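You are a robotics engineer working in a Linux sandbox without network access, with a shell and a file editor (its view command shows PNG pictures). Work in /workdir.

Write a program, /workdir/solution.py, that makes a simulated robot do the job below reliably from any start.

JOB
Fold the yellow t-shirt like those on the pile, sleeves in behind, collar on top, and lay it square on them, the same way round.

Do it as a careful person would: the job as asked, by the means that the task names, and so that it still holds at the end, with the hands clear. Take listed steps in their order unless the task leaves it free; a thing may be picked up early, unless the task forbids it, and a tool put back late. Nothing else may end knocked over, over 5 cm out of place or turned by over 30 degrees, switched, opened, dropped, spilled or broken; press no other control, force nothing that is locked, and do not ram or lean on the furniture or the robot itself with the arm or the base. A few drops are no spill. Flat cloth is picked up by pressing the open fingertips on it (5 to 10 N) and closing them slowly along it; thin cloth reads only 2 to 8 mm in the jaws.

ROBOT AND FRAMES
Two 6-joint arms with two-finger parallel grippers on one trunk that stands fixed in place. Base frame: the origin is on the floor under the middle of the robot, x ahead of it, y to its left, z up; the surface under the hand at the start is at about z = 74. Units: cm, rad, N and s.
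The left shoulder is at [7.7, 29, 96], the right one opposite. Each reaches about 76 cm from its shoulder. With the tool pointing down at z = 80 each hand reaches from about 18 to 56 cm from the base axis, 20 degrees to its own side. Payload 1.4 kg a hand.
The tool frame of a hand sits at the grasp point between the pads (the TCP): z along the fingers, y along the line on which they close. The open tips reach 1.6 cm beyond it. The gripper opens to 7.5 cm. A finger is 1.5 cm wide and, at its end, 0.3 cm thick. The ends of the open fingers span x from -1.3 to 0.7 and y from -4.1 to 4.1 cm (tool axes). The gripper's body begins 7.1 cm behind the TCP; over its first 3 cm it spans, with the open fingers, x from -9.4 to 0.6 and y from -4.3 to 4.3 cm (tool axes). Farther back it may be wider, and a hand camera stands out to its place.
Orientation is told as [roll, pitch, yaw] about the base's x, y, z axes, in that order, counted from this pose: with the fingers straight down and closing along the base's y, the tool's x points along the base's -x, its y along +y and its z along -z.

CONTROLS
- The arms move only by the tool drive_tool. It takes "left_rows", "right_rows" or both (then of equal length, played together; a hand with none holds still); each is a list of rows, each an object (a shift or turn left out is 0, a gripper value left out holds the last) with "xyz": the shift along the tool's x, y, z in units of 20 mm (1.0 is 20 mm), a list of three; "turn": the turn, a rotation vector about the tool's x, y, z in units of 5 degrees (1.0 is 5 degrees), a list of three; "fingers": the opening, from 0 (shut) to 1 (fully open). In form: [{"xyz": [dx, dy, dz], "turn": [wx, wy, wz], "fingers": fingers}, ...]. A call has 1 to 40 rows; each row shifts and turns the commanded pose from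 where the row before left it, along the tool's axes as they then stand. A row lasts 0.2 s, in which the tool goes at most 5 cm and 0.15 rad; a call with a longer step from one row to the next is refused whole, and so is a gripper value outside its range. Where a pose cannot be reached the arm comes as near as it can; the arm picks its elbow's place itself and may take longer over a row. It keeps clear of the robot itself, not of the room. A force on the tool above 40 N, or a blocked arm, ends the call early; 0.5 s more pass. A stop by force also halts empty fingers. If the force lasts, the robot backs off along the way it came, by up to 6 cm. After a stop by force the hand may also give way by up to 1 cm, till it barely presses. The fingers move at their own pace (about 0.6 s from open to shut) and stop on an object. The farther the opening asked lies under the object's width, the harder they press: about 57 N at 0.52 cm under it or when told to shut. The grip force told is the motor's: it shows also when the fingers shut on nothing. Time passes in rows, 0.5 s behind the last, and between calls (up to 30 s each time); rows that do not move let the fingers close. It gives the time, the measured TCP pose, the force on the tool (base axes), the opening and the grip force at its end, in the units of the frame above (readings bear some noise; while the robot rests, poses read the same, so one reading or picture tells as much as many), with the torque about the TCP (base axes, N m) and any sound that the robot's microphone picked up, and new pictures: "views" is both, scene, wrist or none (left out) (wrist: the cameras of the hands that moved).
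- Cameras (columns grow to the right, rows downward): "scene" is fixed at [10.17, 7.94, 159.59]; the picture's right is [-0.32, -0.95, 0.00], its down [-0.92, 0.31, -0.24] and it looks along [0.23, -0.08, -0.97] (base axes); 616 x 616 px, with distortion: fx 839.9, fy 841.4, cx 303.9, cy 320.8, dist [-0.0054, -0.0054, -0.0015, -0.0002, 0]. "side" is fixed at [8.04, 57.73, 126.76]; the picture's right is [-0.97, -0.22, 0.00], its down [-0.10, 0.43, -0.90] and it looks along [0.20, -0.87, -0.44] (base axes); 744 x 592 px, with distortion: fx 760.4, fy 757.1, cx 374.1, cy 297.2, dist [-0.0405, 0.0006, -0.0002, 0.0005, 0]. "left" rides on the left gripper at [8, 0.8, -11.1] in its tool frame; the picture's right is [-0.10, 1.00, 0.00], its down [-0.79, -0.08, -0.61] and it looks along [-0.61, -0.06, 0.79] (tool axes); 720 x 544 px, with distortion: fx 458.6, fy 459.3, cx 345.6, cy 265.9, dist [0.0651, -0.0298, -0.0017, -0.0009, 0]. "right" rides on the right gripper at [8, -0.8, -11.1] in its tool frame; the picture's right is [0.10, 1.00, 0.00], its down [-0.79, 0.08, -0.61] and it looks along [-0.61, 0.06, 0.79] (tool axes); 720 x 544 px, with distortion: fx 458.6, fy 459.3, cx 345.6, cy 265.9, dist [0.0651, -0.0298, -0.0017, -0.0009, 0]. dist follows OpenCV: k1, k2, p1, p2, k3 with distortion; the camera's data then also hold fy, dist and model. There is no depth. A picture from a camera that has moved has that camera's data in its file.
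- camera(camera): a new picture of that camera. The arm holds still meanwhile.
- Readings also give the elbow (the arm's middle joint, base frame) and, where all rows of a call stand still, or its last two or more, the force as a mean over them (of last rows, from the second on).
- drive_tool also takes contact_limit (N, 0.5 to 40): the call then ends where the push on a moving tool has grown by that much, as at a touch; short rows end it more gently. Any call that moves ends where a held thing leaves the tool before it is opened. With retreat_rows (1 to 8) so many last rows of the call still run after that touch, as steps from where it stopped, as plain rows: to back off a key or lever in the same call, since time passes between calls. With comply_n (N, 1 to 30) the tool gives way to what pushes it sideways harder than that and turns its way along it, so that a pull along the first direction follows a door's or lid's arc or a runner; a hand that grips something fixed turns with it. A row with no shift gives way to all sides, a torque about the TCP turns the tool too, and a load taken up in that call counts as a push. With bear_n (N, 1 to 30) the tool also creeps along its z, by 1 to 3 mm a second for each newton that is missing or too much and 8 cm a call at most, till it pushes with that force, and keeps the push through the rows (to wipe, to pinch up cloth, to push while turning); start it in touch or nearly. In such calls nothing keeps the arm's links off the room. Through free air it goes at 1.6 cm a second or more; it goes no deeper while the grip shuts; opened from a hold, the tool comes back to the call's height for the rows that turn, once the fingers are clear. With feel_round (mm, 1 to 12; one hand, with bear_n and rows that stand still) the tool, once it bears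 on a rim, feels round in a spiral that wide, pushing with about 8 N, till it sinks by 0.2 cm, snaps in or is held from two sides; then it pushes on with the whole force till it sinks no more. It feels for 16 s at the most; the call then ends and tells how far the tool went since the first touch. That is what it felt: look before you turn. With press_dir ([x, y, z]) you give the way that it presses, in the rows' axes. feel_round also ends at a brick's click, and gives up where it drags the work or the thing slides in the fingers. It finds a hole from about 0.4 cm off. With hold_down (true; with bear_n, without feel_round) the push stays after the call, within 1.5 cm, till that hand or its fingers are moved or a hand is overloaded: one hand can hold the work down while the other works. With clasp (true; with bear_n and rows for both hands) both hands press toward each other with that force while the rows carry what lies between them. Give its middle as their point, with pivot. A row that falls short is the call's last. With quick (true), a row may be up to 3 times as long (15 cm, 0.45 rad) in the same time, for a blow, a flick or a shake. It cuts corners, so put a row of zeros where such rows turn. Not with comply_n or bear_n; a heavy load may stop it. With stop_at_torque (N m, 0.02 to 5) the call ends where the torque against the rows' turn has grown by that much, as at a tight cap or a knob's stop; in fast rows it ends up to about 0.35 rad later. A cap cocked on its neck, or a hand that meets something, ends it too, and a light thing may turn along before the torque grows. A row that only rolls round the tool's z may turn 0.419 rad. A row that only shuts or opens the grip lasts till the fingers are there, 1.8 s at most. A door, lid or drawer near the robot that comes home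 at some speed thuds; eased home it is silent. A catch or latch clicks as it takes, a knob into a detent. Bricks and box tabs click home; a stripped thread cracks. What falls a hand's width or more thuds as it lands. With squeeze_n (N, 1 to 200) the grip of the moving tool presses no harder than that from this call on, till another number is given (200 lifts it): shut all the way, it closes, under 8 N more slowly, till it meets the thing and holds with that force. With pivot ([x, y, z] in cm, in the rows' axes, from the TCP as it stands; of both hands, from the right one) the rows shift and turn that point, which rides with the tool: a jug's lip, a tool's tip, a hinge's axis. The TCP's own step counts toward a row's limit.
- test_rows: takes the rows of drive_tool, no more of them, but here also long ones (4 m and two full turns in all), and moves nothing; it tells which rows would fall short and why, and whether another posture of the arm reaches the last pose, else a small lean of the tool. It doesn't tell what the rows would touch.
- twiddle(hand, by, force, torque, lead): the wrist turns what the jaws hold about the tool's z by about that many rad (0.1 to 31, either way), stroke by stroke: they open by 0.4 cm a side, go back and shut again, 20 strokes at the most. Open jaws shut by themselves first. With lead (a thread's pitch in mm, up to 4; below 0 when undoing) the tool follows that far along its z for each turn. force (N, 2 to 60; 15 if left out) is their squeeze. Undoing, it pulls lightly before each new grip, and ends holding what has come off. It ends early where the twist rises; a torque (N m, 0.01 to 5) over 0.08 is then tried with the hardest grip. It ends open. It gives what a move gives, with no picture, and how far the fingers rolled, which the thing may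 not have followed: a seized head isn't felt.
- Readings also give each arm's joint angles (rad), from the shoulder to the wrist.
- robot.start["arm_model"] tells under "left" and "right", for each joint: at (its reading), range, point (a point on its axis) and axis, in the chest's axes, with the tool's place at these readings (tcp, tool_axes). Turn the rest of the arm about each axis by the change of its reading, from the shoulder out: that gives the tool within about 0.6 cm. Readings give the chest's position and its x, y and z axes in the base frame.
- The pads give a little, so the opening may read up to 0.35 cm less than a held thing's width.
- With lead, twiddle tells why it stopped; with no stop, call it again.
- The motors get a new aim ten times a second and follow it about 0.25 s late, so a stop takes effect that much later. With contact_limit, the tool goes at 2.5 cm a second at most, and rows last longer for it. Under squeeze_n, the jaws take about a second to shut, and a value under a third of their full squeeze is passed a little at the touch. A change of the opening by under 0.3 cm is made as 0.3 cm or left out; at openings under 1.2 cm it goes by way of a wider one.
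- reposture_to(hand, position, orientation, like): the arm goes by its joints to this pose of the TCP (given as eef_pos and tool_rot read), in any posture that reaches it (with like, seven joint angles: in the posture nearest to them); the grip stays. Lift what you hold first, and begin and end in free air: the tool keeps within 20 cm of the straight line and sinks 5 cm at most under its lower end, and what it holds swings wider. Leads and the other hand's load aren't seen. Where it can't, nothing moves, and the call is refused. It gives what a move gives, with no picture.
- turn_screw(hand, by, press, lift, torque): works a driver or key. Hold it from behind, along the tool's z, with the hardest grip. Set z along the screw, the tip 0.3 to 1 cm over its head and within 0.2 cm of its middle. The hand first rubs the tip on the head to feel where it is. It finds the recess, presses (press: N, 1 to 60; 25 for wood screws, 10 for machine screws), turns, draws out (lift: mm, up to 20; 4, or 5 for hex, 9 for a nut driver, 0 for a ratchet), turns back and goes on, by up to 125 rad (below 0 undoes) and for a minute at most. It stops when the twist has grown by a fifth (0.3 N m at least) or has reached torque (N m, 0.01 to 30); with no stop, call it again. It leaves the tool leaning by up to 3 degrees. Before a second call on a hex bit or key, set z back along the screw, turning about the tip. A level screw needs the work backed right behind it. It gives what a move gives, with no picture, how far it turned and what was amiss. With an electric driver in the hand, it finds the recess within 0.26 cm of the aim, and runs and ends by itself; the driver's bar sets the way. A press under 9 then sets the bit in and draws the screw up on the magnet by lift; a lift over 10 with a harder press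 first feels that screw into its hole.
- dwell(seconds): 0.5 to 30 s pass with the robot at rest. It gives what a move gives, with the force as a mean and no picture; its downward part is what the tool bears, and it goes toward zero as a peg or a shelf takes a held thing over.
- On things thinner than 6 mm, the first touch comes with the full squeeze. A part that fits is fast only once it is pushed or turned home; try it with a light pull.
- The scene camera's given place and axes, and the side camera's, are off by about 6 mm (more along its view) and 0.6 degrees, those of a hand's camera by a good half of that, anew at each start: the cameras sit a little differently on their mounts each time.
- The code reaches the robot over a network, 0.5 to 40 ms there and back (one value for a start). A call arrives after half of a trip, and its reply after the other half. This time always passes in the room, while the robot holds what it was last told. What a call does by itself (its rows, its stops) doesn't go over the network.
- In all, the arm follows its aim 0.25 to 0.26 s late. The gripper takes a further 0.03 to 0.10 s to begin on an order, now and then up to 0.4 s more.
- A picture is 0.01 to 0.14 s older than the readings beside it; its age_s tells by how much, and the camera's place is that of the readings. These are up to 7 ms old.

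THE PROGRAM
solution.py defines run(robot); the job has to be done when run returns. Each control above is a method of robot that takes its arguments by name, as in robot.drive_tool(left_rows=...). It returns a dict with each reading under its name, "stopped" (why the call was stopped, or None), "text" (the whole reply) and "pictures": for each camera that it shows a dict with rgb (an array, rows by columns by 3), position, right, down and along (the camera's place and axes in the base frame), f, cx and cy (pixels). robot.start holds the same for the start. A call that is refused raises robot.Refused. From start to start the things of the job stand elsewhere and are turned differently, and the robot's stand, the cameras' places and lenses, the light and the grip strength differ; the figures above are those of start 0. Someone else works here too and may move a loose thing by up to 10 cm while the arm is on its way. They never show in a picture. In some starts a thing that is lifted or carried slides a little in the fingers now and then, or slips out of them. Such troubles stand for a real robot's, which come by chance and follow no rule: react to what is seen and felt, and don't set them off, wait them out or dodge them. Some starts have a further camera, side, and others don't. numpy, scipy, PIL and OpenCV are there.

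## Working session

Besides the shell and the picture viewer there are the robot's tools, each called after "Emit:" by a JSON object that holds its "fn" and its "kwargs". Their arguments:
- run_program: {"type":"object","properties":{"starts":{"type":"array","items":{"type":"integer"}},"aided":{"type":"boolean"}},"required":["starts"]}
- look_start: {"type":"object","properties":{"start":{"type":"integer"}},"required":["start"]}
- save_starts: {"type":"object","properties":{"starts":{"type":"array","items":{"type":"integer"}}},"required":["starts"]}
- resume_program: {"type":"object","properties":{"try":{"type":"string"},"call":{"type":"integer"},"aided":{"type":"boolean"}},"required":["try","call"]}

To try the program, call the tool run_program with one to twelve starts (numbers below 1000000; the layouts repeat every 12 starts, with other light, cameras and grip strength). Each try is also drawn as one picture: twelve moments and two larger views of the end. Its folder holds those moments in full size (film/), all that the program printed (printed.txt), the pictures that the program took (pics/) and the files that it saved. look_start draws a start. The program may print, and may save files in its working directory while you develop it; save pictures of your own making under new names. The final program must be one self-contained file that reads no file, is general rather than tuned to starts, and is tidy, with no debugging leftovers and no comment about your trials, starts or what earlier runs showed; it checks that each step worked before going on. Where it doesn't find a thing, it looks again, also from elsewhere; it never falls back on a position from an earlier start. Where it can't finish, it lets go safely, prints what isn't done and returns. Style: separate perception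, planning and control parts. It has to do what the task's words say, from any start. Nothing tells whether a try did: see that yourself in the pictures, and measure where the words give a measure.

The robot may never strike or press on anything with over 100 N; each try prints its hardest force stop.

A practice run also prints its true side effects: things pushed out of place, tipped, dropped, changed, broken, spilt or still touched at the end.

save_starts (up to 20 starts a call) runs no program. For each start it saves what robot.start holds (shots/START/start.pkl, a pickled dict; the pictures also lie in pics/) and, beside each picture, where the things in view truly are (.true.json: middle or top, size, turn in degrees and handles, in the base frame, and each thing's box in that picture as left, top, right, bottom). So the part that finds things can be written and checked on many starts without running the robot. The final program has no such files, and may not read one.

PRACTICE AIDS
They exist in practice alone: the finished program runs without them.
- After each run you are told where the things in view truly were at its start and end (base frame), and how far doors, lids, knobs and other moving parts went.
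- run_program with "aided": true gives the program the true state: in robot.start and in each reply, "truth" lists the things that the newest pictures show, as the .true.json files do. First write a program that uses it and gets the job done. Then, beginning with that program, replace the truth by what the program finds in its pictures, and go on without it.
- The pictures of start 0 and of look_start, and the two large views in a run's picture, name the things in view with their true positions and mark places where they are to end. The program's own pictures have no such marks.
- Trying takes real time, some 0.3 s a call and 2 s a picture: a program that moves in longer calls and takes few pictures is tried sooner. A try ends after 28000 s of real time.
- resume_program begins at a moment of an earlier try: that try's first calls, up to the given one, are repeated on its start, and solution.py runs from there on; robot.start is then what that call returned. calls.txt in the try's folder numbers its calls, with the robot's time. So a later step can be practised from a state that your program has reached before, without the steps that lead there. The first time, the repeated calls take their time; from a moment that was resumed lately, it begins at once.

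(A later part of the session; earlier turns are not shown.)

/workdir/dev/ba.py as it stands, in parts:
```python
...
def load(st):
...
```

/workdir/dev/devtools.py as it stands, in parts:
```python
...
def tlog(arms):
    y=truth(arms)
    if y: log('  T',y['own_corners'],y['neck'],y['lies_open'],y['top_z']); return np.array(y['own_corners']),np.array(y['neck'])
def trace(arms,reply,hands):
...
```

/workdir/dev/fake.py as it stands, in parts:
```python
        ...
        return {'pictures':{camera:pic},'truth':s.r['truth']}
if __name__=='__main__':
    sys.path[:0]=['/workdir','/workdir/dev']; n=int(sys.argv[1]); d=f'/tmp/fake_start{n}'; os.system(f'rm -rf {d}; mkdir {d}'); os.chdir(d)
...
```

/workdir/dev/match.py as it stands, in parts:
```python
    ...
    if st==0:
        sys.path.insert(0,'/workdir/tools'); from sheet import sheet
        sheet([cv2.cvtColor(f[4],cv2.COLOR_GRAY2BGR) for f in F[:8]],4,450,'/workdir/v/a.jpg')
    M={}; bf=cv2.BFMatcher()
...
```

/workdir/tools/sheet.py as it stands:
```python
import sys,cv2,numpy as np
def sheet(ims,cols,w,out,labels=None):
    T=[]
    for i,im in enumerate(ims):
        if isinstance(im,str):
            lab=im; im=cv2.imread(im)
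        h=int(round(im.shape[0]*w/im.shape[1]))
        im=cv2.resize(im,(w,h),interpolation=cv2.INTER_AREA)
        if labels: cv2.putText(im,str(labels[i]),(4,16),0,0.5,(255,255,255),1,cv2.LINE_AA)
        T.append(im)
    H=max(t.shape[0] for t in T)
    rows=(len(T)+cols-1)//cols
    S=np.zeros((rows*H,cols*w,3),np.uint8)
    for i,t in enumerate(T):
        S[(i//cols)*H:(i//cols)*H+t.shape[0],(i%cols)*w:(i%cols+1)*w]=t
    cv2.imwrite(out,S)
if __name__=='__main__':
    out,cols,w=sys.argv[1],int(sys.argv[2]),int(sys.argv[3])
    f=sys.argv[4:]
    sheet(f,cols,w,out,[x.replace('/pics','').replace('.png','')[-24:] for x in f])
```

Emit:
{"fn": "run_program", "kwargs": {"starts": [0,1,2,3,4,5,6,7,8,9], "aided": true}}

```text
start 0: the program crashed; ended at 100 s after 60 calls; force stops 0; side effects: given tee is still touched; picture: runs/018_start0/film.png
truly, at the start (base frame, cm): yellow t-shirt middle [37.7, 0.4, 76.2], its own corners (two of the hem, then the upper outer ends) [[34.4, -6.0, 75.7], [33.4, -3.0, 74.1], [39.1, -2.1, 74.1], [28.6, 7.7, 74.1]], the middle of its top edge [40.2, 3.3, 74.4], 23% lying open; folded red t-shirt middle [37.9, -35.3, 79.1], turned -109.0 degrees; folded white t-shirt middle [37.4, -36.0, 77.0], turned -108.0 degrees; folded blue t-shirt middle [38.0, -35.6, 75.0], turned -110.0 degrees
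truly, at the end (base frame, cm): yellow t-shirt middle [55.8, 12.7, 99.5], its own corners (two of the hem, then the upper outer ends) [[56.5, 8.0, 78.8], [54.2, 7.9, 92.4], [60.3, 7.7, 115.0], [54.6, 17.6, 84.1]], the middle of its top edge [58.9, 21.7, 105.8], 15% lying open
Traceback (most recent call last):
  File "solution.py", line 948, in run
    g=stretch(A); A.view('side')
                  ~~~~~~^^^^^^^^
  File "solution.py", line 795, in view
    return self.calibration.apply(View(camera, reply["pictures"][camera],
           ~~~~~~~~~~~~~~~~~~~~~~^^^^^^^^^^^^^^^^^^^^^^^^^^^^^^^^^^^^^^^^
  File "solution.py", line 322, in apply
    view.correct(self.errors[view.name] @ self.effects(view))
                 ~~~~~~~~~~~^^^^^^^^^^^
KeyError: 'side'

start 1: the program crashed; ended at 102 s after 63 calls; force stops 0; side effects: given tee is still touched; picture: runs/018_start1/film.png
truly, at the start (base frame, cm): yellow t-shirt middle [38.3, 8.4, 76.2], its own corners (two of the hem, then the upper outer ends) [[33.2, 3.2, 75.7], [33.1, 6.4, 74.1], [38.9, 5.5, 74.1], [31.7, 18.0, 74.1]], the middle of its top edge [41.5, 10.4, 74.4], 23% lying open; folded red t-shirt middle [33.9, -22.0, 79.1], turned -93.0 degrees; folded white t-shirt middle [33.8, -22.7, 77.0], turned -92.0 degrees; folded blue t-shirt middle [34.3, -22.1, 75.0], turned -95.0 degrees
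truly, at the end (base frame, cm): yellow t-shirt middle [54.8, 13.9, 102.7], its own corners (two of the hem, then the upper outer ends) [[52.3, 20.0, 83.0], [58.7, 7.7, 84.5], [57.9, 12.9, 110.2], [54.9, 24.2, 104.7]], the middle of its top edge [58.7, 12.1, 117.2], 11% lying open
Traceback (most recent call last):
  File "solution.py", line 948, in run
    g=stretch(A); A.view('side')
                  ~~~~~~^^^^^^^^
  File "solution.py", line 795, in view
    return self.calibration.apply(View(camera, reply["pictures"][camera],
           ~~~~~~~~~~~~~~~~~~~~~~^^^^^^^^^^^^^^^^^^^^^^^^^^^^^^^^^^^^^^^^
  File "solution.py", line 322, in apply
    view.correct(self.errors[view.name] @ self.effects(view))
                 ~~~~~~~~~~~^^^^^^^^^^^
KeyError: 'side'

start 2: the program crashed; ended at 103 s after 60 calls; force stops 0; side effects: given tee is still touched; picture: runs/018_start2/film.png
truly, at the start (base frame, cm): yellow t-shirt middle [36.7, 1.5, 76.2], its own corners (two of the hem, then the upper outer ends) [[32.2, -4.2, 75.7], [31.8, -1.0, 74.1], [37.6, -1.3, 74.1], [29.4, 10.5, 74.1]], the middle of its top edge [39.8, 3.7, 74.4], 23% lying open; folded red t-shirt middle [31.5, -24.2, 79.1], turned -86.0 degrees; folded white t-shirt middle [31.4, -24.6, 77.0], turned -85.0 degrees; folded blue t-shirt middle [32.0, -24.2, 75.0], turned -88.0 degrees
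truly, at the end (base frame, cm): yellow t-shirt middle [56.5, 17.6, 97.8], its own corners (two of the hem, then the upper outer ends) [[55.8, 20.9, 82.0], [57.4, 19.4, 76.4], [55.2, 13.3, 89.5], [59.8, 22.4, 104.4]], the middle of its top edge [55.7, 14.4, 113.1], 12% lying open
Traceback (most recent call last):
  File "solution.py", line 948, in run
    g=stretch(A); A.view('side')
                  ~~~~~~^^^^^^^^
  File "solution.py", line 795, in view
    return self.calibration.apply(View(camera, reply["pictures"][camera],
           ~~~~~~~~~~~~~~~~~~~~~~^^^^^^^^^^^^^^^^^^^^^^^^^^^^^^^^^^^^^^^^
  File "solution.py", line 322, in apply
    view.correct(self.errors[view.name] @ self.effects(view))
                 ~~~~~~~~~~~^^^^^^^^^^^
KeyError: 'side'

start 3: the program crashed; ended at 99 s after 60 calls; force stops 0; side effects: given tee is still touched; picture: runs/018_start3/film.png
truly, at the start (base frame, cm): yellow t-shirt middle [43.5, 0.5, 76.2], its own corners (two of the hem, then the upper outer ends) [[36.8, -2.3, 75.7], [38.0, 0.7, 74.1], [43.0, -2.4, 74.1], [41.3, 11.9, 74.1]], the middle of its top edge [47.3, 1.0, 74.4], 23% lying open; folded red t-shirt middle [40.1, -31.5, 79.1], turned -122.0 degrees; folded white t-shirt middle [39.2, -32.0, 77.0], turned -120.0 degrees; folded blue t-shirt middle [39.9, -31.6, 75.0], turned -123.0 degrees
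truly, at the end (base frame, cm): yellow t-shirt middle [54.7, 23.6, 99.3], its own corners (two of the hem, then the upper outer ends) [[58.3, 29.5, 87.2], [50.0, 18.3, 78.4], [59.1, 21.1, 87.2], [56.4, 24.3, 109.1]], the middle of its top edge [58.5, 17.6, 110.1], 15% lying open
Traceback (most recent call last):
  File "solution.py", line 948, in run
    g=stretch(A); A.view('side')
                  ~~~~~~^^^^^^^^
  File "solution.py", line 795, in view
    return self.calibration.apply(View(camera, reply["pictures"][camera],
           ~~~~~~~~~~~~~~~~~~~~~~^^^^^^^^^^^^^^^^^^^^^^^^^^^^^^^^^^^^^^^^
  File "solution.py", line 322, in apply
    view.correct(self.errors[view.name] @ self.effects(view))
                 ~~~~~~~~~~~^^^^^^^^^^^
KeyError: 'side'

start 4: the program crashed; ended at 95 s after 59 calls; force stops 0; side effects: given tee is still touched; picture: runs/018_start4/film.png
truly, at the start (base frame, cm): yellow t-shirt middle [45.9, -14.9, 76.2], its own corners (two of the hem, then the upper outer ends) [[39.6, -18.5, 75.7], [40.5, -15.4, 74.1], [45.8, -17.8, 74.1], [42.4, -3.8, 74.1]], the middle of its top edge [49.6, -14.0, 74.4], 23% lying open; folded red t-shirt middle [36.3, -36.4, 79.1], turned -85.0 degrees; folded white t-shirt middle [36.2, -36.8, 77.0], turned -84.0 degrees; folded blue t-shirt middle [36.8, -36.3, 75.0], turned -87.0 degrees
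truly, at the end (base frame, cm): yellow t-shirt middle [38.0, 14.6, 75.4], its own corners (two of the hem, then the upper outer ends) [[29.4, 5.3, 74.8], [34.8, 11.8, 74.2], [50.4, 9.9, 74.1], [36.5, 17.7, 74.1]], the middle of its top edge [50.5, 19.4, 75.3], 36% lying open
Traceback (most recent call last):
  File "solution.py", line 943, in run
    Hd.pinch(top,pin)
    ~~~~~~~~^^^^^^^^^
  File "solution.py", line 904, in pinch
    self.arms.shift({hand: (TABLE_Z - 1.5 - self.arms.told[hand][0][2]) * UP}, speed=0.4, contact_limit=4)
    ~~~~~~~~~~~~~~~^^^^^^^^^^^^^^^^^^^^^^^^^^^^^^^^^^^^^^^^^^^^^^^^^^^^^^^^^^^^^^^^^^^^^^^^^^^^^^^^^^^^^^^
  File "solution.py", line 785, in shift
    return self.play({hand: [(self.told[hand][0] + np.asarray(shift) * i / count, self.told[hand][1],
           ~~~~~~~~~^^^^^^^^^^^^^^^^^^^^^^^^^^^^^^^^^^^^^^^^^^^^^^^^^^^^^^^^^^^^^^^^^^^^^^^^^^^^^^^^^
  File "solution.py", line 747, in play
    raise Trouble("a move ended early: " + str(stopped))
<run_path>.Trouble: a move ended early: row 5 (row 5: the arm would meet the other arm; short by 0.4 cm and 0.0 rad)

start 5: the program crashed; ended at 104 s after 60 calls; force stops 0; side effects: none; picture: runs/018_start5/film.png
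truly, at the start (base frame, cm): yellow t-shirt middle [38.1, -11.4, 76.2], its own corners (two of the hem, then the upper outer ends) [[31.6, -14.7, 75.7], [32.6, -11.6, 74.1], [37.8, -14.3, 74.1], [35.1, -0.2, 74.1]], the middle of its top edge [41.9, -10.6, 74.4], 24% lying open; folded red t-shirt middle [29.7, -39.1, 79.1], turned -88.0 degrees; folded white t-shirt middle [29.7, -39.6, 77.0], turned -87.0 degrees; folded blue t-shirt middle [30.2, -39.1, 75.0], turned -90.0 degrees
truly, at the end (base frame, cm): yellow t-shirt middle [36.9, 13.6, 75.6], its own corners (two of the hem, then the upper outer ends) [[26.4, 4.6, 74.2], [31.6, 10.4, 74.2], [52.9, 8.0, 74.2], [37.3, 11.8, 74.1]], the middle of its top edge [47.7, 17.5, 74.5], 35% lying open
Traceback (most recent call last):
  File "solution.py", line 948, in run
    g=stretch(A); A.view('side')
                  ~~~~~~^^^^^^^^
  File "solution.py", line 795, in view
    return self.calibration.apply(View(camera, reply["pictures"][camera],
           ~~~~~~~~~~~~~~~~~~~~~~^^^^^^^^^^^^^^^^^^^^^^^^^^^^^^^^^^^^^^^^
  File "solution.py", line 322, in apply
    view.correct(self.errors[view.name] @ self.effects(view))
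                 ~~~~~~~~~~~^^^^^^^^^^^
KeyError: 'side'

start 6: the program crashed; ended at 96 s after 64 calls; force stops 1, the hardest at 40 N; side effects: none; picture: runs/018_start6/film.png
truly, at the start (base frame, cm): yellow t-shirt middle [45.7, -0.8, 76.2], its own corners (two of the hem, then the upper outer ends) [[38.6, -2.6, 75.7], [40.2, 0.2, 74.1], [44.8, -3.5, 74.1], [45.1, 10.9, 74.1]], the middle of its top edge [49.5, -0.8, 74.4], 23% lying open; folded red t-shirt middle [50.0, -23.7, 79.1], turned -111.0 degrees; folded white t-shirt middle [49.4, -24.3, 77.0], turned -110.0 degrees; folded blue t-shirt middle [50.0, -24.0, 75.0], turned -113.0 degrees
truly, at the end (base frame, cm): yellow t-shirt middle [37.8, 14.9, 75.6], its own corners (two of the hem, then the upper outer ends) [[26.5, 15.7, 74.1], [30.4, 16.9, 74.1], [49.3, 4.5, 74.9], [42.5, 19.3, 74.1]], the middle of its top edge [46.2, 13.8, 74.4], 35% lying open; folded red t-shirt middle [50.0, -23.7, 79.1], turned -111.0 degrees; folded blue t-shirt middle [50.0, -24.0, 75.0], turned -113.0 degrees; folded white t-shirt middle [49.4, -24.3, 77.0], turned -110.0 degrees
Traceback (most recent call last):
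  File "solution.py", line 943, in run
    Hd.pinch(top,pin)
    ~~~~~~~~^^^^^^^^^
  File "solution.py", line 902, in pinch
    self.arms.shift(shifts, speed=0.8, fingers={hand: pinch.opening / JAW for hand, pinch in pinches.items()})
    ~~~~~~~~~~~~~~~^^^^^^^^^^^^^^^^^^^^^^^^^^^^^^^^^^^^^^^^^^^^^^^^^^^^^^^^^^^^^^^^^^^^^^^^^^^^^^^^^^^^^^^^^^^
  File "solution.py", line 785, in shift
    return self.play({hand: [(self.told[hand][0] + np.asarray(shift) * i / count, self.told[hand][1],
           ~~~~~~~~~^^^^^^^^^^^^^^^^^^^^^^^^^^^^^^^^^^^^^^^^^^^^^^^^^^^^^^^^^^^^^^^^^^^^^^^^^^^^^^^^^
  File "solution.py", line 747, in play
    raise Trouble("a move ended early: " + str(stopped))
<run_path>.Trouble: a move ended early: stopped in row 3 (right hand): the force on the tool passed its limit at 40 N (the readings are from after the stop); the commanded pose is now the measured one

start 7: the program crashed; ended at 105 s after 60 calls; force stops 0; side effects: given tee is still touched; picture: runs/018_start7/film.png
truly, at the start (base frame, cm): yellow t-shirt middle [30.5, -6.0, 76.2], its own corners (two of the hem, then the upper outer ends) [[24.7, -10.3, 75.7], [25.1, -7.1, 74.1], [30.7, -8.8, 74.1], [25.7, 4.6, 74.1]], the middle of its top edge [34.1, -4.5, 74.4], 23% lying open; folded red t-shirt middle [32.5, -25.4, 79.1], turned -91.0 degrees; folded white t-shirt middle [32.5, -26.1, 77.0], turned -90.0 degrees; folded blue t-shirt middle [33.0, -25.5, 75.0], turned -93.0 degrees
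truly, at the end (base frame, cm): yellow t-shirt middle [54.4, 15.1, 96.4], its own corners (two of the hem, then the upper outer ends) [[54.9, 14.7, 74.5], [61.3, 8.1, 86.8], [57.2, 9.0, 117.9], [55.8, 19.4, 82.1]], the middle of its top edge [59.4, 19.6, 105.3], 13% lying open
Traceback (most recent call last):
  File "solution.py", line 948, in run
    g=stretch(A); A.view('side')
                  ~~~~~~^^^^^^^^
  File "solution.py", line 795, in view
    return self.calibration.apply(View(camera, reply["pictures"][camera],
           ~~~~~~~~~~~~~~~~~~~~~~^^^^^^^^^^^^^^^^^^^^^^^^^^^^^^^^^^^^^^^^
  File "solution.py", line 322, in apply
    view.correct(self.errors[view.name] @ self.effects(view))
                 ~~~~~~~~~~~^^^^^^^^^^^
KeyError: 'side'

start 8: the program crashed; ended at 107 s after 60 calls; force stops 0; side effects: given tee is still touched; picture: runs/018_start8/film.png
truly, at the start (base frame, cm): yellow t-shirt middle [40.1, 8.4, 76.2], its own corners (two of the hem, then the upper outer ends) [[35.5, 2.8, 75.7], [35.2, 5.9, 74.1], [41.0, 5.6, 74.1], [32.8, 17.4, 74.1]], the middle of its top edge [43.2, 10.6, 74.4], 23% lying open; folded red t-shirt middle [47.6, -25.7, 79.1], turned -97.0 degrees; folded white t-shirt middle [47.4, -26.4, 77.0], turned -96.0 degrees; folded blue t-shirt middle [47.9, -25.8, 75.0], turned -99.0 degrees
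truly, at the end (base frame, cm): yellow t-shirt middle [56.8, 35.1, 99.4], its own corners (two of the hem, then the upper outer ends) [[56.9, 34.7, 83.1], [55.9, 30.1, 77.9], [59.4, 39.9, 92.3], [59.5, 37.2, 109.1]], the middle of its top edge [58.7, 37.2, 115.4], 13% lying open; folded red t-shirt middle [47.6, -25.7, 79.1], turned -97.0 degrees; folded white t-shirt middle [47.4, -26.4, 77.0], turned -96.0 degrees
Traceback (most recent call last):
  File "solution.py", line 948, in run
    g=stretch(A); A.view('side')
                  ~~~~~~^^^^^^^^
  File "solution.py", line 795, in view
    return self.calibration.apply(View(camera, reply["pictures"][camera],
           ~~~~~~~~~~~~~~~~~~~~~~^^^^^^^^^^^^^^^^^^^^^^^^^^^^^^^^^^^^^^^^
  File "solution.py", line 322, in apply
    view.correct(self.errors[view.name] @ self.effects(view))
                 ~~~~~~~~~~~^^^^^^^^^^^
KeyError: 'side'

start 9: the program crashed; ended at 107 s after 72 calls; force stops 0; side effects: given tee is still touched; picture: runs/018_start9/film.png
truly, at the start (base frame, cm): yellow t-shirt middle [52.8, 6.5, 76.2], its own corners (two of the hem, then the upper outer ends) [[46.9, 2.3, 75.7], [47.4, 5.4, 74.1], [53.0, 3.6, 74.1], [48.2, 17.1, 74.1]], the middle of its top edge [56.4, 7.8, 74.4], 23% lying open; folded red t-shirt middle [43.4, -25.6, 79.1], turned -90.0 degrees; folded white t-shirt middle [43.4, -26.3, 77.0], turned -89.0 degrees; folded blue t-shirt middle [43.9, -25.7, 75.0], turned -91.0 degrees
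truly, at the end (base frame, cm): yellow t-shirt middle [61.5, 20.1, 98.0], its own corners (two of the hem, then the upper outer ends) [[60.3, 24.9, 83.5], [62.6, 23.6, 76.8], [59.3, 15.1, 88.2], [66.8, 20.6, 108.9]], the middle of its top edge [60.0, 15.9, 111.9], 13% lying open
Traceback (most recent call last):
  File "solution.py", line 948, in run
    g=stretch(A); A.view('side')
                  ~~~~~~^^^^^^^^
  File "solution.py", line 795, in view
    return self.calibration.apply(View(camera, reply["pictures"][camera],
           ~~~~~~~~~~~~~~~~~~~~~~^^^^^^^^^^^^^^^^^^^^^^^^^^^^^^^^^^^^^^^^
  File "solution.py", line 322, in apply
    view.correct(self.errors[view.name] @ self.effects(view))
                 ~~~~~~~~~~~^^^^^^^^^^^
KeyError: 'side'
```

```bash
cd /workdir; cat > tools/tops.py <<'E'
"""tops.py run [starts] : sheet of surveys, one row per start"""
import sys,glob,pickle,cv2,numpy as np,re,os
sys.path.insert(0,'/workdir/tools'); from sheet import sheet
def render(f,size=62,marks=True,res=0.15):
    d=pickle.load(open(f,'rb')); im=d['colours']; st=d['step']; n=int(size/st)
    c=np.argwhere(d['classes']==3); ctr=(c.min(0)+c.max(0))//2 if len(c) else np.array(im.shape[:2])//2
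    P=np.pad(im,((n,n),(n,n),(0,0))); lo=ctr-n//2; o=P[lo[0]+n:lo[0]+2*n,lo[1]+n:lo[1]+2*n][::-1,::-1,::-1].copy(); low=d['low']+lo*st
    o=np.clip(o*(150/max(np.percentile(o[...,2],90),60)),0,255).astype(np.uint8)
    px=lambda p:(int(n-1-(p[1]-low[1])/st),int(n-1-(p[0]-low[0])/st))
    for v in range(-60,100,10):
        cv2.putText(o,str(v),(px([0,v])[0]-8,n-3),0,0.35,(255,255,255)); cv2.putText(o,str(v),(0,px([v,0])[1]+3),0,0.35,(255,255,255))
    y=[t for t in (d['truth'] or []) if 'yellow' in t['name']]; lab=''
    if y and marks:
        for p,col in zip(y[0]['own_corners']+[y[0]['neck']],[(0,0,255)]*2+[(255,0,0)]*2+[(255,255,255)]): cv2.circle(o,px(p),4,col,1 if p[2]<74.35 else 2)
        lab=str(y[0]['lies_open'])
    for p in d.get('marks',[]): cv2.drawMarker(o,px(p),(255,0,255),cv2.MARKER_CROSS,10,2)
    return o,lab
if __name__=='__main__':
    run=sys.argv[1]; w=int(os.environ.get('W',250)); size=float(os.environ.get('S',56)); sel=os.environ.get('K')
    dirs=sorted(glob.glob(f'/workdir/runs/{run}_start*'),key=lambda d:int(d.split('start')[-1]))
    if len(sys.argv)>2: dirs=[d for d in dirs if d.split('start')[-1] in sys.argv[2:]]
    rows=[eval(f"sorted(glob.glob(d+'/top*.pkl'))[{sel or ':'}]") for d in dirs]; m=max(map(len,rows)); T=[];L=[]
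    cols=int(os.environ.get('C',0))
    for d,r in zip(dirs,rows):
        for k in range(len(r) if cols else m):
            if k<len(r): o,lab=render(r[k],size); T.append(o); L.append(d.split('start')[-1]+':'+r[k][-6:-4]+' '+lab)
            else: T.append(np.zeros((9,9,3),np.uint8)); L.append('')
    sheet(T,cols or m,w,'/workdir/v/a.jpg',L)
E
K=1: C=5 W=380 S=45 python3 tools/tops.py 018; cut -c1-200 runs/018_start0/log.txt | tail -n +23; grep -h -E "close|GAP|used" runs/018_*/log.txt | cut -c1-100 | paste -sd' ' | sed 's/  */ /g' | cut -c1-2500
```

```text
  used ['scene', 'left', 'left', 'left', 'left', 'left', 'right', 'right', 'right', 'right', 'right'] {'left': array([ 1. ,  1. ,  0.4,  2.7,  0. ,  5. , -0.2,  0. ,  0. , -0.2,  0.1,  0.1]), 'right':
near 24.0
t=51.3 (16s) r:[ 28. -44.2 100.6] e[-0. -0.2 0.6] 0.8d F[-1. 1. -2.] w7.5  
  T [[34.4, -6.0, 75.7], [33.4, -3.0, 74.1], [39.1, -2.1, 74.1], [28.6, 7.7, 74.1]] [40.2, 3.3, 74.4] 0.23 80.1
  SURVEY 1 area 262 calls 23
  pinch {'left': (array([35.8,  1.5]), -44.0, array([0., 0.]))} 0.0
t=55.4 (4s) l:[35.5 1.4 83.8] e[-0.3 -0.2 0.3] 1.2d F[-2. 3. -0.] w7.5  
t=56.2 (0s) l:[35.5 1.4 83.7] e[-0.3 -0.1 0.2] 1.2d F[-3. 3. -0.] w7.5  
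  close left [0.1 0. ] 0.46
t=57.5 (2s) l:[35.5 1.6 81.9] e[-0.4 -0.1 0.4] 1.0d F[0. 0. 2.] w3.5  
t=62.1 (39s) l:[35.3 1.6 75.4] e[-0.7 -0.1 0. ] 1.2d F[-2. 2. 3.] w3.5 stopped in row 20 (left hand): the force on the tool changed by as much as was a 
t=62.8 (10s) l:[35.3 1.6 75.3] e[-0.7 -0.1 0.2] 1.1d F[-2. 2. 4.] w3.5  
t=68.4 (50s) l:[35.3 1.6 75.2] e[-0.7 -0.1 0.1] 1.1d F[-2. 1. 2.] w0.27  
t=75.2 (41s) l:[23.7 12.5 75.4] e[-0.3 -0.5 -0.1] 1.4d F[-2. 1. 1.] w0.26  
t=76.2 (7s) l:[23.7 12.5 75.3] e[-0.3 -0.5 -0.2] 1.1d F[-2. 1. 1.] w2.47  
t=77.5 (6s) l:[23.7 12.6 80. ] e[-0.3 -0.4 -0.5] 1.1d F[ 1. 1. -2.] w2.47  
t=80.4 (2s) l:[28. 44.1 99.6] e[-0.  0.1 -0.4] 0.7d F[-1. -0. -1.] w7.5  
  T [[32.7, 9.9, 74.2], [39.7, 10.5, 78.3], [46.3, 6.5, 74.1], [42.9, 10.2, 74.1]] [45.5, 12.5, 74.2] 0.27 80.3
  SURVEY 2 area 311 calls 33
  pinch {'left': (array([51.8, 15. ]), -48.0, array([0., 0.])), 'right': (array([46.6,  7.1]), 42.0, array([31. , 28.3]))} 0.57
  violation 0.11
t=86.3 (8s) l:[51.8 14.6 79.3] e[-0. -0.4 -0.2] 1.3d F[-5. 3. -0.] w7.5 r:[46.6 6.1 79.7] e[-0. -0.7 0.1] 1.5d F[-0. -0. 2.] w7.5  
t=87.0 (3s) l:[51.2 14.8 79. ] e[-0.5 -0.1 -0.4] 1.2d F[-0. -1. -1.] w7.5 r:[46.6 6.2 79.6] e[-0. -0.6 0.1] 1.3d F[-3. -2. 0.] w7.5  
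  close left [-0.3  0.8] 0.33
  close right [ 0.  -0.9] 0.3
t=88.8 (6s) l:[52.5 14.1 77.1] e[-0.2 -0.2 -0.3] 1.1d F[-5. 2. -1.] w3.5 r:[46.4 8.1 77.4] e[-0.2 -0.5 -0.1] 1.3d F[-2. -2. 1.] w3.5  
t=89.9 (5s) l:[52.4 14.2 76.8] e[-0.3 -0.2 -0. ] 0.9d F[-4. 2. 1.] w3.5 stopped in row 3 (left hand): the force on the tool changed by as much as was as 
t=92.3 (12s) r:[46.8 8.4 75.2] e[ 0.2 -0.2 0. ] 0.7d F[-0. 1. 1.] w3.5 stopped in row 9 (right hand): the force on the tool changed by as much as was a 
t=93.1 (5s) l:[52.2 14.3 76. ] e[-0.5 -0. -0.5] 1.1d F[ 6. -2. -1.] w3.5 r:[46.8 8.4 75.2] e[ 0.2 -0.2 0.2] 0.7d F[1. 1. 2.] w3.5  
t=94.2 (7s) l:[52.3 14.3 75.9] e[-0.3 -0.1 -0.6] 1.0d F[-18.  8. -0.] w0.15 r:[46.8 8.4 75.2] e[ 0.2 -0.2 0.2] 0.8d F[ 0. -1. 2.] w0.29  
t=97.9 (23s) l:[ 55.6 17.5 117.3] e[-0.3 0.2 -0.6] 1.1d F[ 2. -1. 3.] w0.15 r:[ 55.6  9.5 117.6] e[-0.3 0.6 -0.3] 1.6d F[-3. -3. -1.] w0.27  
t=99.2 (6s) l:[ 55.7 17.7 117.6] e[-0.2 -0. -0.3] 1.0d F[-1. 0. -2.] w0.15 r:[ 55.7  9.2 117.4] e[-0.1 -0. -0.5] 2.0d F[-4. -4. -3.] w0.27 stopped in row 3 (right hand): the force on the tool changed 
t=99.9 (3s) l:[ 55.8 17.4 117.8] e[-0.2 0.1 -0.1] 0.8d F[ 1. -0. 1.] w0.15 r:[ 55.7  9.4 117.3] e[-0.2 -0.1 -0.6] 2.0d F[-3. -4. -3.] w0.27  
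  GAP 7.9
 used ['scene', 'left', 'left', 'left', 'left', 'left', 'right', 'right', 'right', 'right', 'right' close left [0.1 0. ] 0.46 close left [-0.3 0.8] 0.33 close right [ 0. -0.9] 0.3 GAP 7.9 used ['scene', 'left', 'left', 'left', 'left', 'left', 'right', 'right', 'right', 'right', 'right' close left [-0.3 0.4] 0.24 close left [-1.3 0.9] 0.37 close right [-0.1 -0.1] 0.18 GAP 10.9 used ['scene', 'left', 'left', 'left', 'left', 'left', 'right', 'right', 'right', 'right', 'right' close left [-0.4 -0.4] 0.38 close left [0.9 0. ] 0.34 close right [-1.1 0.8] 0.07 GAP 11.5 used ['scene', 'left', 'left', 'left', 'left', 'left', 'right', 'right', 'right', 'right', 'right' close left [-0.3 0. ] 0.33 close left [-0.3 -0.1] 0.24 close right [ 0.1 -0.8] 0.16 GAP 21.3 used ['scene', 'left', 'left', 'left', 'left', 'left', 'right', 'right', 'right', 'right', 'right' close right [-0.1 0.1] 0.35 close left [0. 1.3] 0.43 close right [-0.4 -1.1] 0.16 used ['scene', 'left', 'left', 'left', 'left', 'left', 'right', 'right', 'right', 'right', 'right' close right [-0.4 0. ] 0.33 close left [0.3 0.1] 0.52 close right [ 0.3 -0.1] 0.26 GAP 35.3 used ['scene', 'left', 'left', 'left', 'left', 'left', 'right', 'right', 'right', 'right', 'right' close left [-0.9 1.3] 0.31 close left [0.1 1.5] 0.25 close right [-0.9 -1.3] 0.39 used ['scene', 'left', 'left', 'left', 'left', 'left', 'right', 'right', 'right', 'right', 'right' close right [-0.1 -0.1] 0.27 close left [-0.4 0.1] 0.62 close right [-0.1 -0.1] 0.32 GAP 9.1 used ['scene', 'left', 'left', 'left', 'left', 'left', 'right', 'right', 'right', 'right', 'right' close left [-0.3 0. ] 0.55 close left [0.6 0. ] 0.25 close right [ 0.8 -0.1] 0.06 GAP 47.4 used ['scene', 'left', 'left', 'left', 'left', 'left', 'right', 'right', 'right', 'right', 'right'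 close left [-0.6 0.4] 0.33 close left [0.6 0.4] 0.36 close right [0. 0.] 0.47 GAP 17.1
```

View /workdir/v/a.jpg

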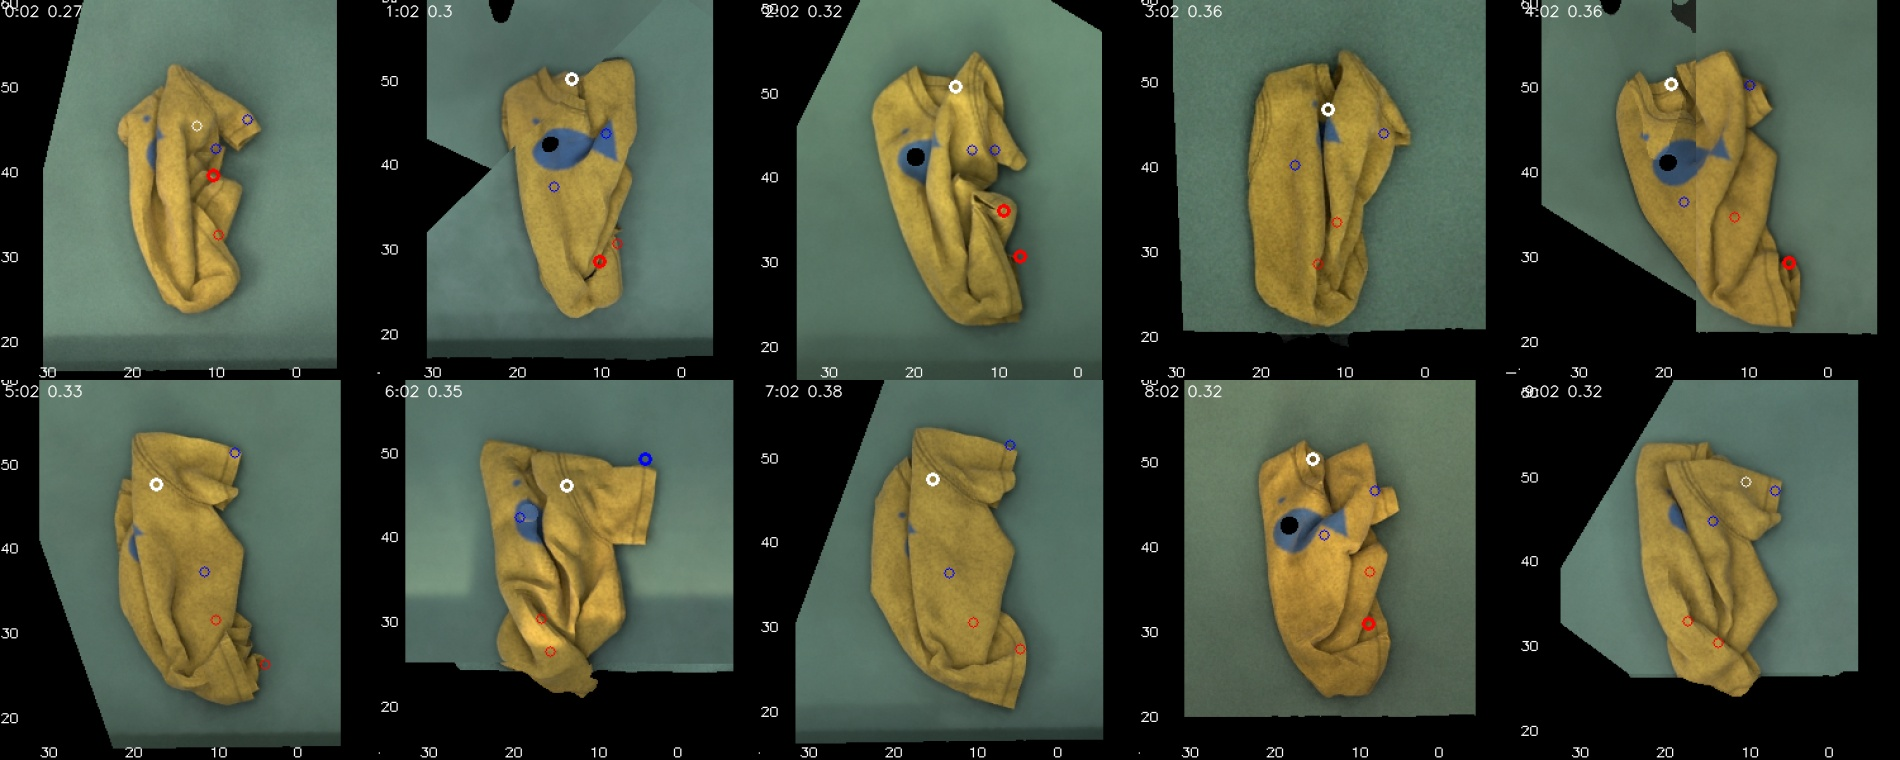

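```bash
cd /workdir; grep near runs/018*/log.txt | paste -sd' '; python3 tools/sheet.py v/a.jpg 5 380 runs/018_start?/room.png; grep -h "used" runs/018_*/log.txt | cut -c95-; grep -n "t=" runs/018_start5/log.txt | tail -9 | cut -c1-170; sed -n 36,48p runs/018_start0/calls.txt | cut -c1-200
```

```text
runs/018_start0/log.txt:near 24.0 runs/018_start1/log.txt:near 24.0 runs/018_start2/log.txt:near 24.0 runs/018_start3/log.txt:near 24.0 runs/018_start4/log.txt:near 24.0 runs/018_start5/log.txt:near 24.0 runs/018_start6/log.txt:near 27.0 runs/018_start7/log.txt:near 24.0 runs/018_start8/log.txt:near 24.0 runs/018_start9/log.txt:near 29.0
right'] {'left': array([ 1. ,  1. ,  0.4,  2.7,  0. ,  5. , -0.2,  0. ,  0. , -0.2,  0.1,  0.1]), 'right': array([ 1.8, -0.4,  0.8,  0.1,  1.1,  0.7,  0.1, -0. ,  0. ,  0.2, -0. ,  0. ]), 'scene': array([-0.1,  0.2,  0.3,  0.1, -0. ,  0.4])}
right'] {'left': array([ 0.6, -0.1,  0.2, -2.5,  0.8,  2. ,  0.1,  0. ,  0. ,  0.1,  0.1, -0.1]), 'right': array([-0.2,  0.4,  0. , -2.5, -0.5, -0.8,  0.1,  0.1,  0.1, -0.3, -0.2, -0. ]), 'scene': array([-0.2, -0.3,  0. ,  0.4, -0.2, -0.1])}
right'] {'left': array([ 1.8,  0.8, -1.3,  4.3, -1.5, -2. ,  0.1,  0.1, -0.1, -0. ,  0.2, -0.1]), 'right': array([ 2.9, -1.3,  0.7, -2.9,  1.3,  4.9,  0. ,  0. , -0.1, -0. ,  0.3, -0.1]), 'scene': array([-0. , -0.2,  0.5,  0.2,  0.2, -0.3])}
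right'] {'left': array([ 1.7,  1.4, -0.8,  2.6, -0.2,  2. , -0. , -0. , -0.1, -0.2,  0.2,  0. ]), 'right': array([ 2.6, -1.5,  1.5, -3. ,  1.2,  3. ,  0. ,  0. ,  0. , -0. ,  0. , -0.1]), 'scene': array([ 0.3,  0.1,  0.6,  0. ,  0.3, -0.1])}
right'] {'left': array([-1.8, -0.6,  0.4, -2.2, -0.8, -3. ,  0.1, -0.1, -0.1,  0.1,  0.1, -0. ]), 'right': array([-0.9,  0.6, -0.9,  2.9,  1.5, -2.7,  0.4,  0. , -0.1, -0.2,  0.1,  0. ]), 'scene': array([-0. ,  0.1, -0.6,  0. , -0.1, -0. ])}
right'] {'left': array([ 1.3,  0.3, -0.6,  2.8,  0.3,  3. , -0.2, -0.1,  0. , -0.5,  0. , -0.1]), 'right': array([ 0.5, -0.1,  0.6, -2.3, -1.4, -1.2,  0. , -0.1, -0.2, -0.2,  0.3,  0.2]), 'scene': array([-0.3, -0.1,  0.4,  0. , -0.2,  0.1])}
right'] {'left': array([ 1. ,  0.4, -0.1,  2. ,  1.5, -2.6, -0. , -0.2, -0.2, -0.2,  0.2,  0.1]), 'right': array([-0.6,  0.4, -0.1,  2.8, -0.3, -4. ,  0. ,  0. , -0.2, -0.1,  0.3, -0.1]), 'scene': array([ 0.4,  0.4, -0.2, -0.5,  0.2, -0.1])}
right'] {'left': array([ 0.2,  0.4, -0.7,  3.1, -3.3,  1.1, -0.1,  0.1,  0. ,  0.1, -0.1, -0.2]), 'right': array([ 0.4,  0.3,  0.2,  0.6, -1.3, -3.8,  0. ,  0. , -0.1, -0.2,  0.1,  0.1]), 'scene': array([-0. ,  0.3,  0.2, -0.1,  0.1, -0.2])}
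right'] {'left': array([ 1.6,  1.7, -1. ,  4.1,  1.4,  2.4,  0. ,  0.1,  0.1, -0.4, -0.1,  0.1]), 'right': array([ 1.6, -0.4,  1.3, -1. ,  0.6,  1.5,  0. , -0.1, -0.1,  0.1,  0.2,  0. ]), 'scene': array([ 0.4,  0.5,  0.6, -0.4,  0.4,  0.1])}
right'] {'left': array([ 1.9,  0.9, -1.4,  1.5, -0.3, -3.6,  0.1,  0.2, -0.1, -0.1,  0. , -0. ]), 'right': array([ 1.1, -0.5,  0.4, -4.3,  0. ,  2. ,  0.1, -0.2,  0. , -0.1, -0. , -0. ]), 'scene': array([ 0.2,  0.2,  0.6, -0.1,  0.3, -0. ])}
45:t=86.5 (1s) l:[52.7 18.7 79.3] e[-0.2 -0.3 -0.2] 0.8d F[-4. 1. 0.] w7.5 r:[51.1 8.2 79.7] e[ 0.3 -0.1 0.2] 1.0d F[-3. -2. 1.] w7.5  
48:t=87.8 (5s) l:[51.9 18.9 77.1] e[-0.9 -0.2 -0.4] 1.8d F[ 6. -2. -2.] w3.5 r:[50.3 8.2 77.7] e[ 0.1 -0.4 0.2] 1.1d F[0. 1. 2.] w3.5  
49:t=89.3 (6s) l:[52.4 18.8 76.6] e[-0.4 -0.4 0. ] 0.9d F[ 2. -0. -0.] w3.5 stopped in row 5 (left hand): the force on the tool changed by as much as was as 
50:t=92.1 (13s) r:[50.8 8.4 74.7] e[ 0.6 -0.2 0. ] 0.7d F[-0. 0. 2.] w3.5 stopped in row 11 (right hand): the force on the tool changed by as much as was  
51:t=92.8 (4s) l:[52.2 18.9 76.5] e[-0.6 -0.2 0.1] 1.1d F[ 2. -1. 0.] w3.5 r:[50.7 8.3 74.6] e[ 0.5 -0.3 0.2] 0.7d F[ 0. -1. 2.] w3.5  
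52:t=94.0 (5s) l:[52.5 18.9 76.4] e[-0.3 -0.3 0.1] 0.8d F[ 1. -1. 0.] w0.0 r:[50.7 8.4 74.6] e[ 0.4 -0.2 0.2] 0.7d F[1. 0. 1.] w0.0  
53:t=97.4 (5s) l:[ 55.9 18.7 117.6] e[-0.1 0.1 -0.4] 1.7d F[ 3. -1. 3.] w0.0 r:[ 56.2  7.9 117.2] e[ 0.1 0.3 -0.6] 1.6d F[4. 3. 3.] w0.0  
54:t=103.5 (4s) l:[ 56.2 31.1 118.4] e[0.2 0. 0.2] 0.3d F[-3. 0. -3.] w0.0 r:[ 56.1 -4.8 117.4] e[ 0.1 0. -0.3] 1.4d F[-3. -2. -2.] w0.0 stopped in row 27 (left hand): th
55:t=104.3 (1s) l:[ 56.2 30.7 118.3] e[ 0.2 -0.1 0.2] 0.2d F[-1. 1. 0.] w0.0 r:[ 56.2 -4.5 117.3] e[ 0.1 0. -0.3] 1.5d F[-2. -2. -4.] w0.0  
36 55.4 s drive_tool
37 56.2 s drive_tool
38 56.2 s camera
39 57.5 s drive_tool
40 62.1 s drive_tool
41 62.8 s drive_tool
42 68.4 s drive_tool
43 75.2 s drive_tool
44 76.2 s drive_tool
45 77.5 s drive_tool
46 80.4 s drive_tool
47 80.5 s camera
48 86.3 s drive_tool
```

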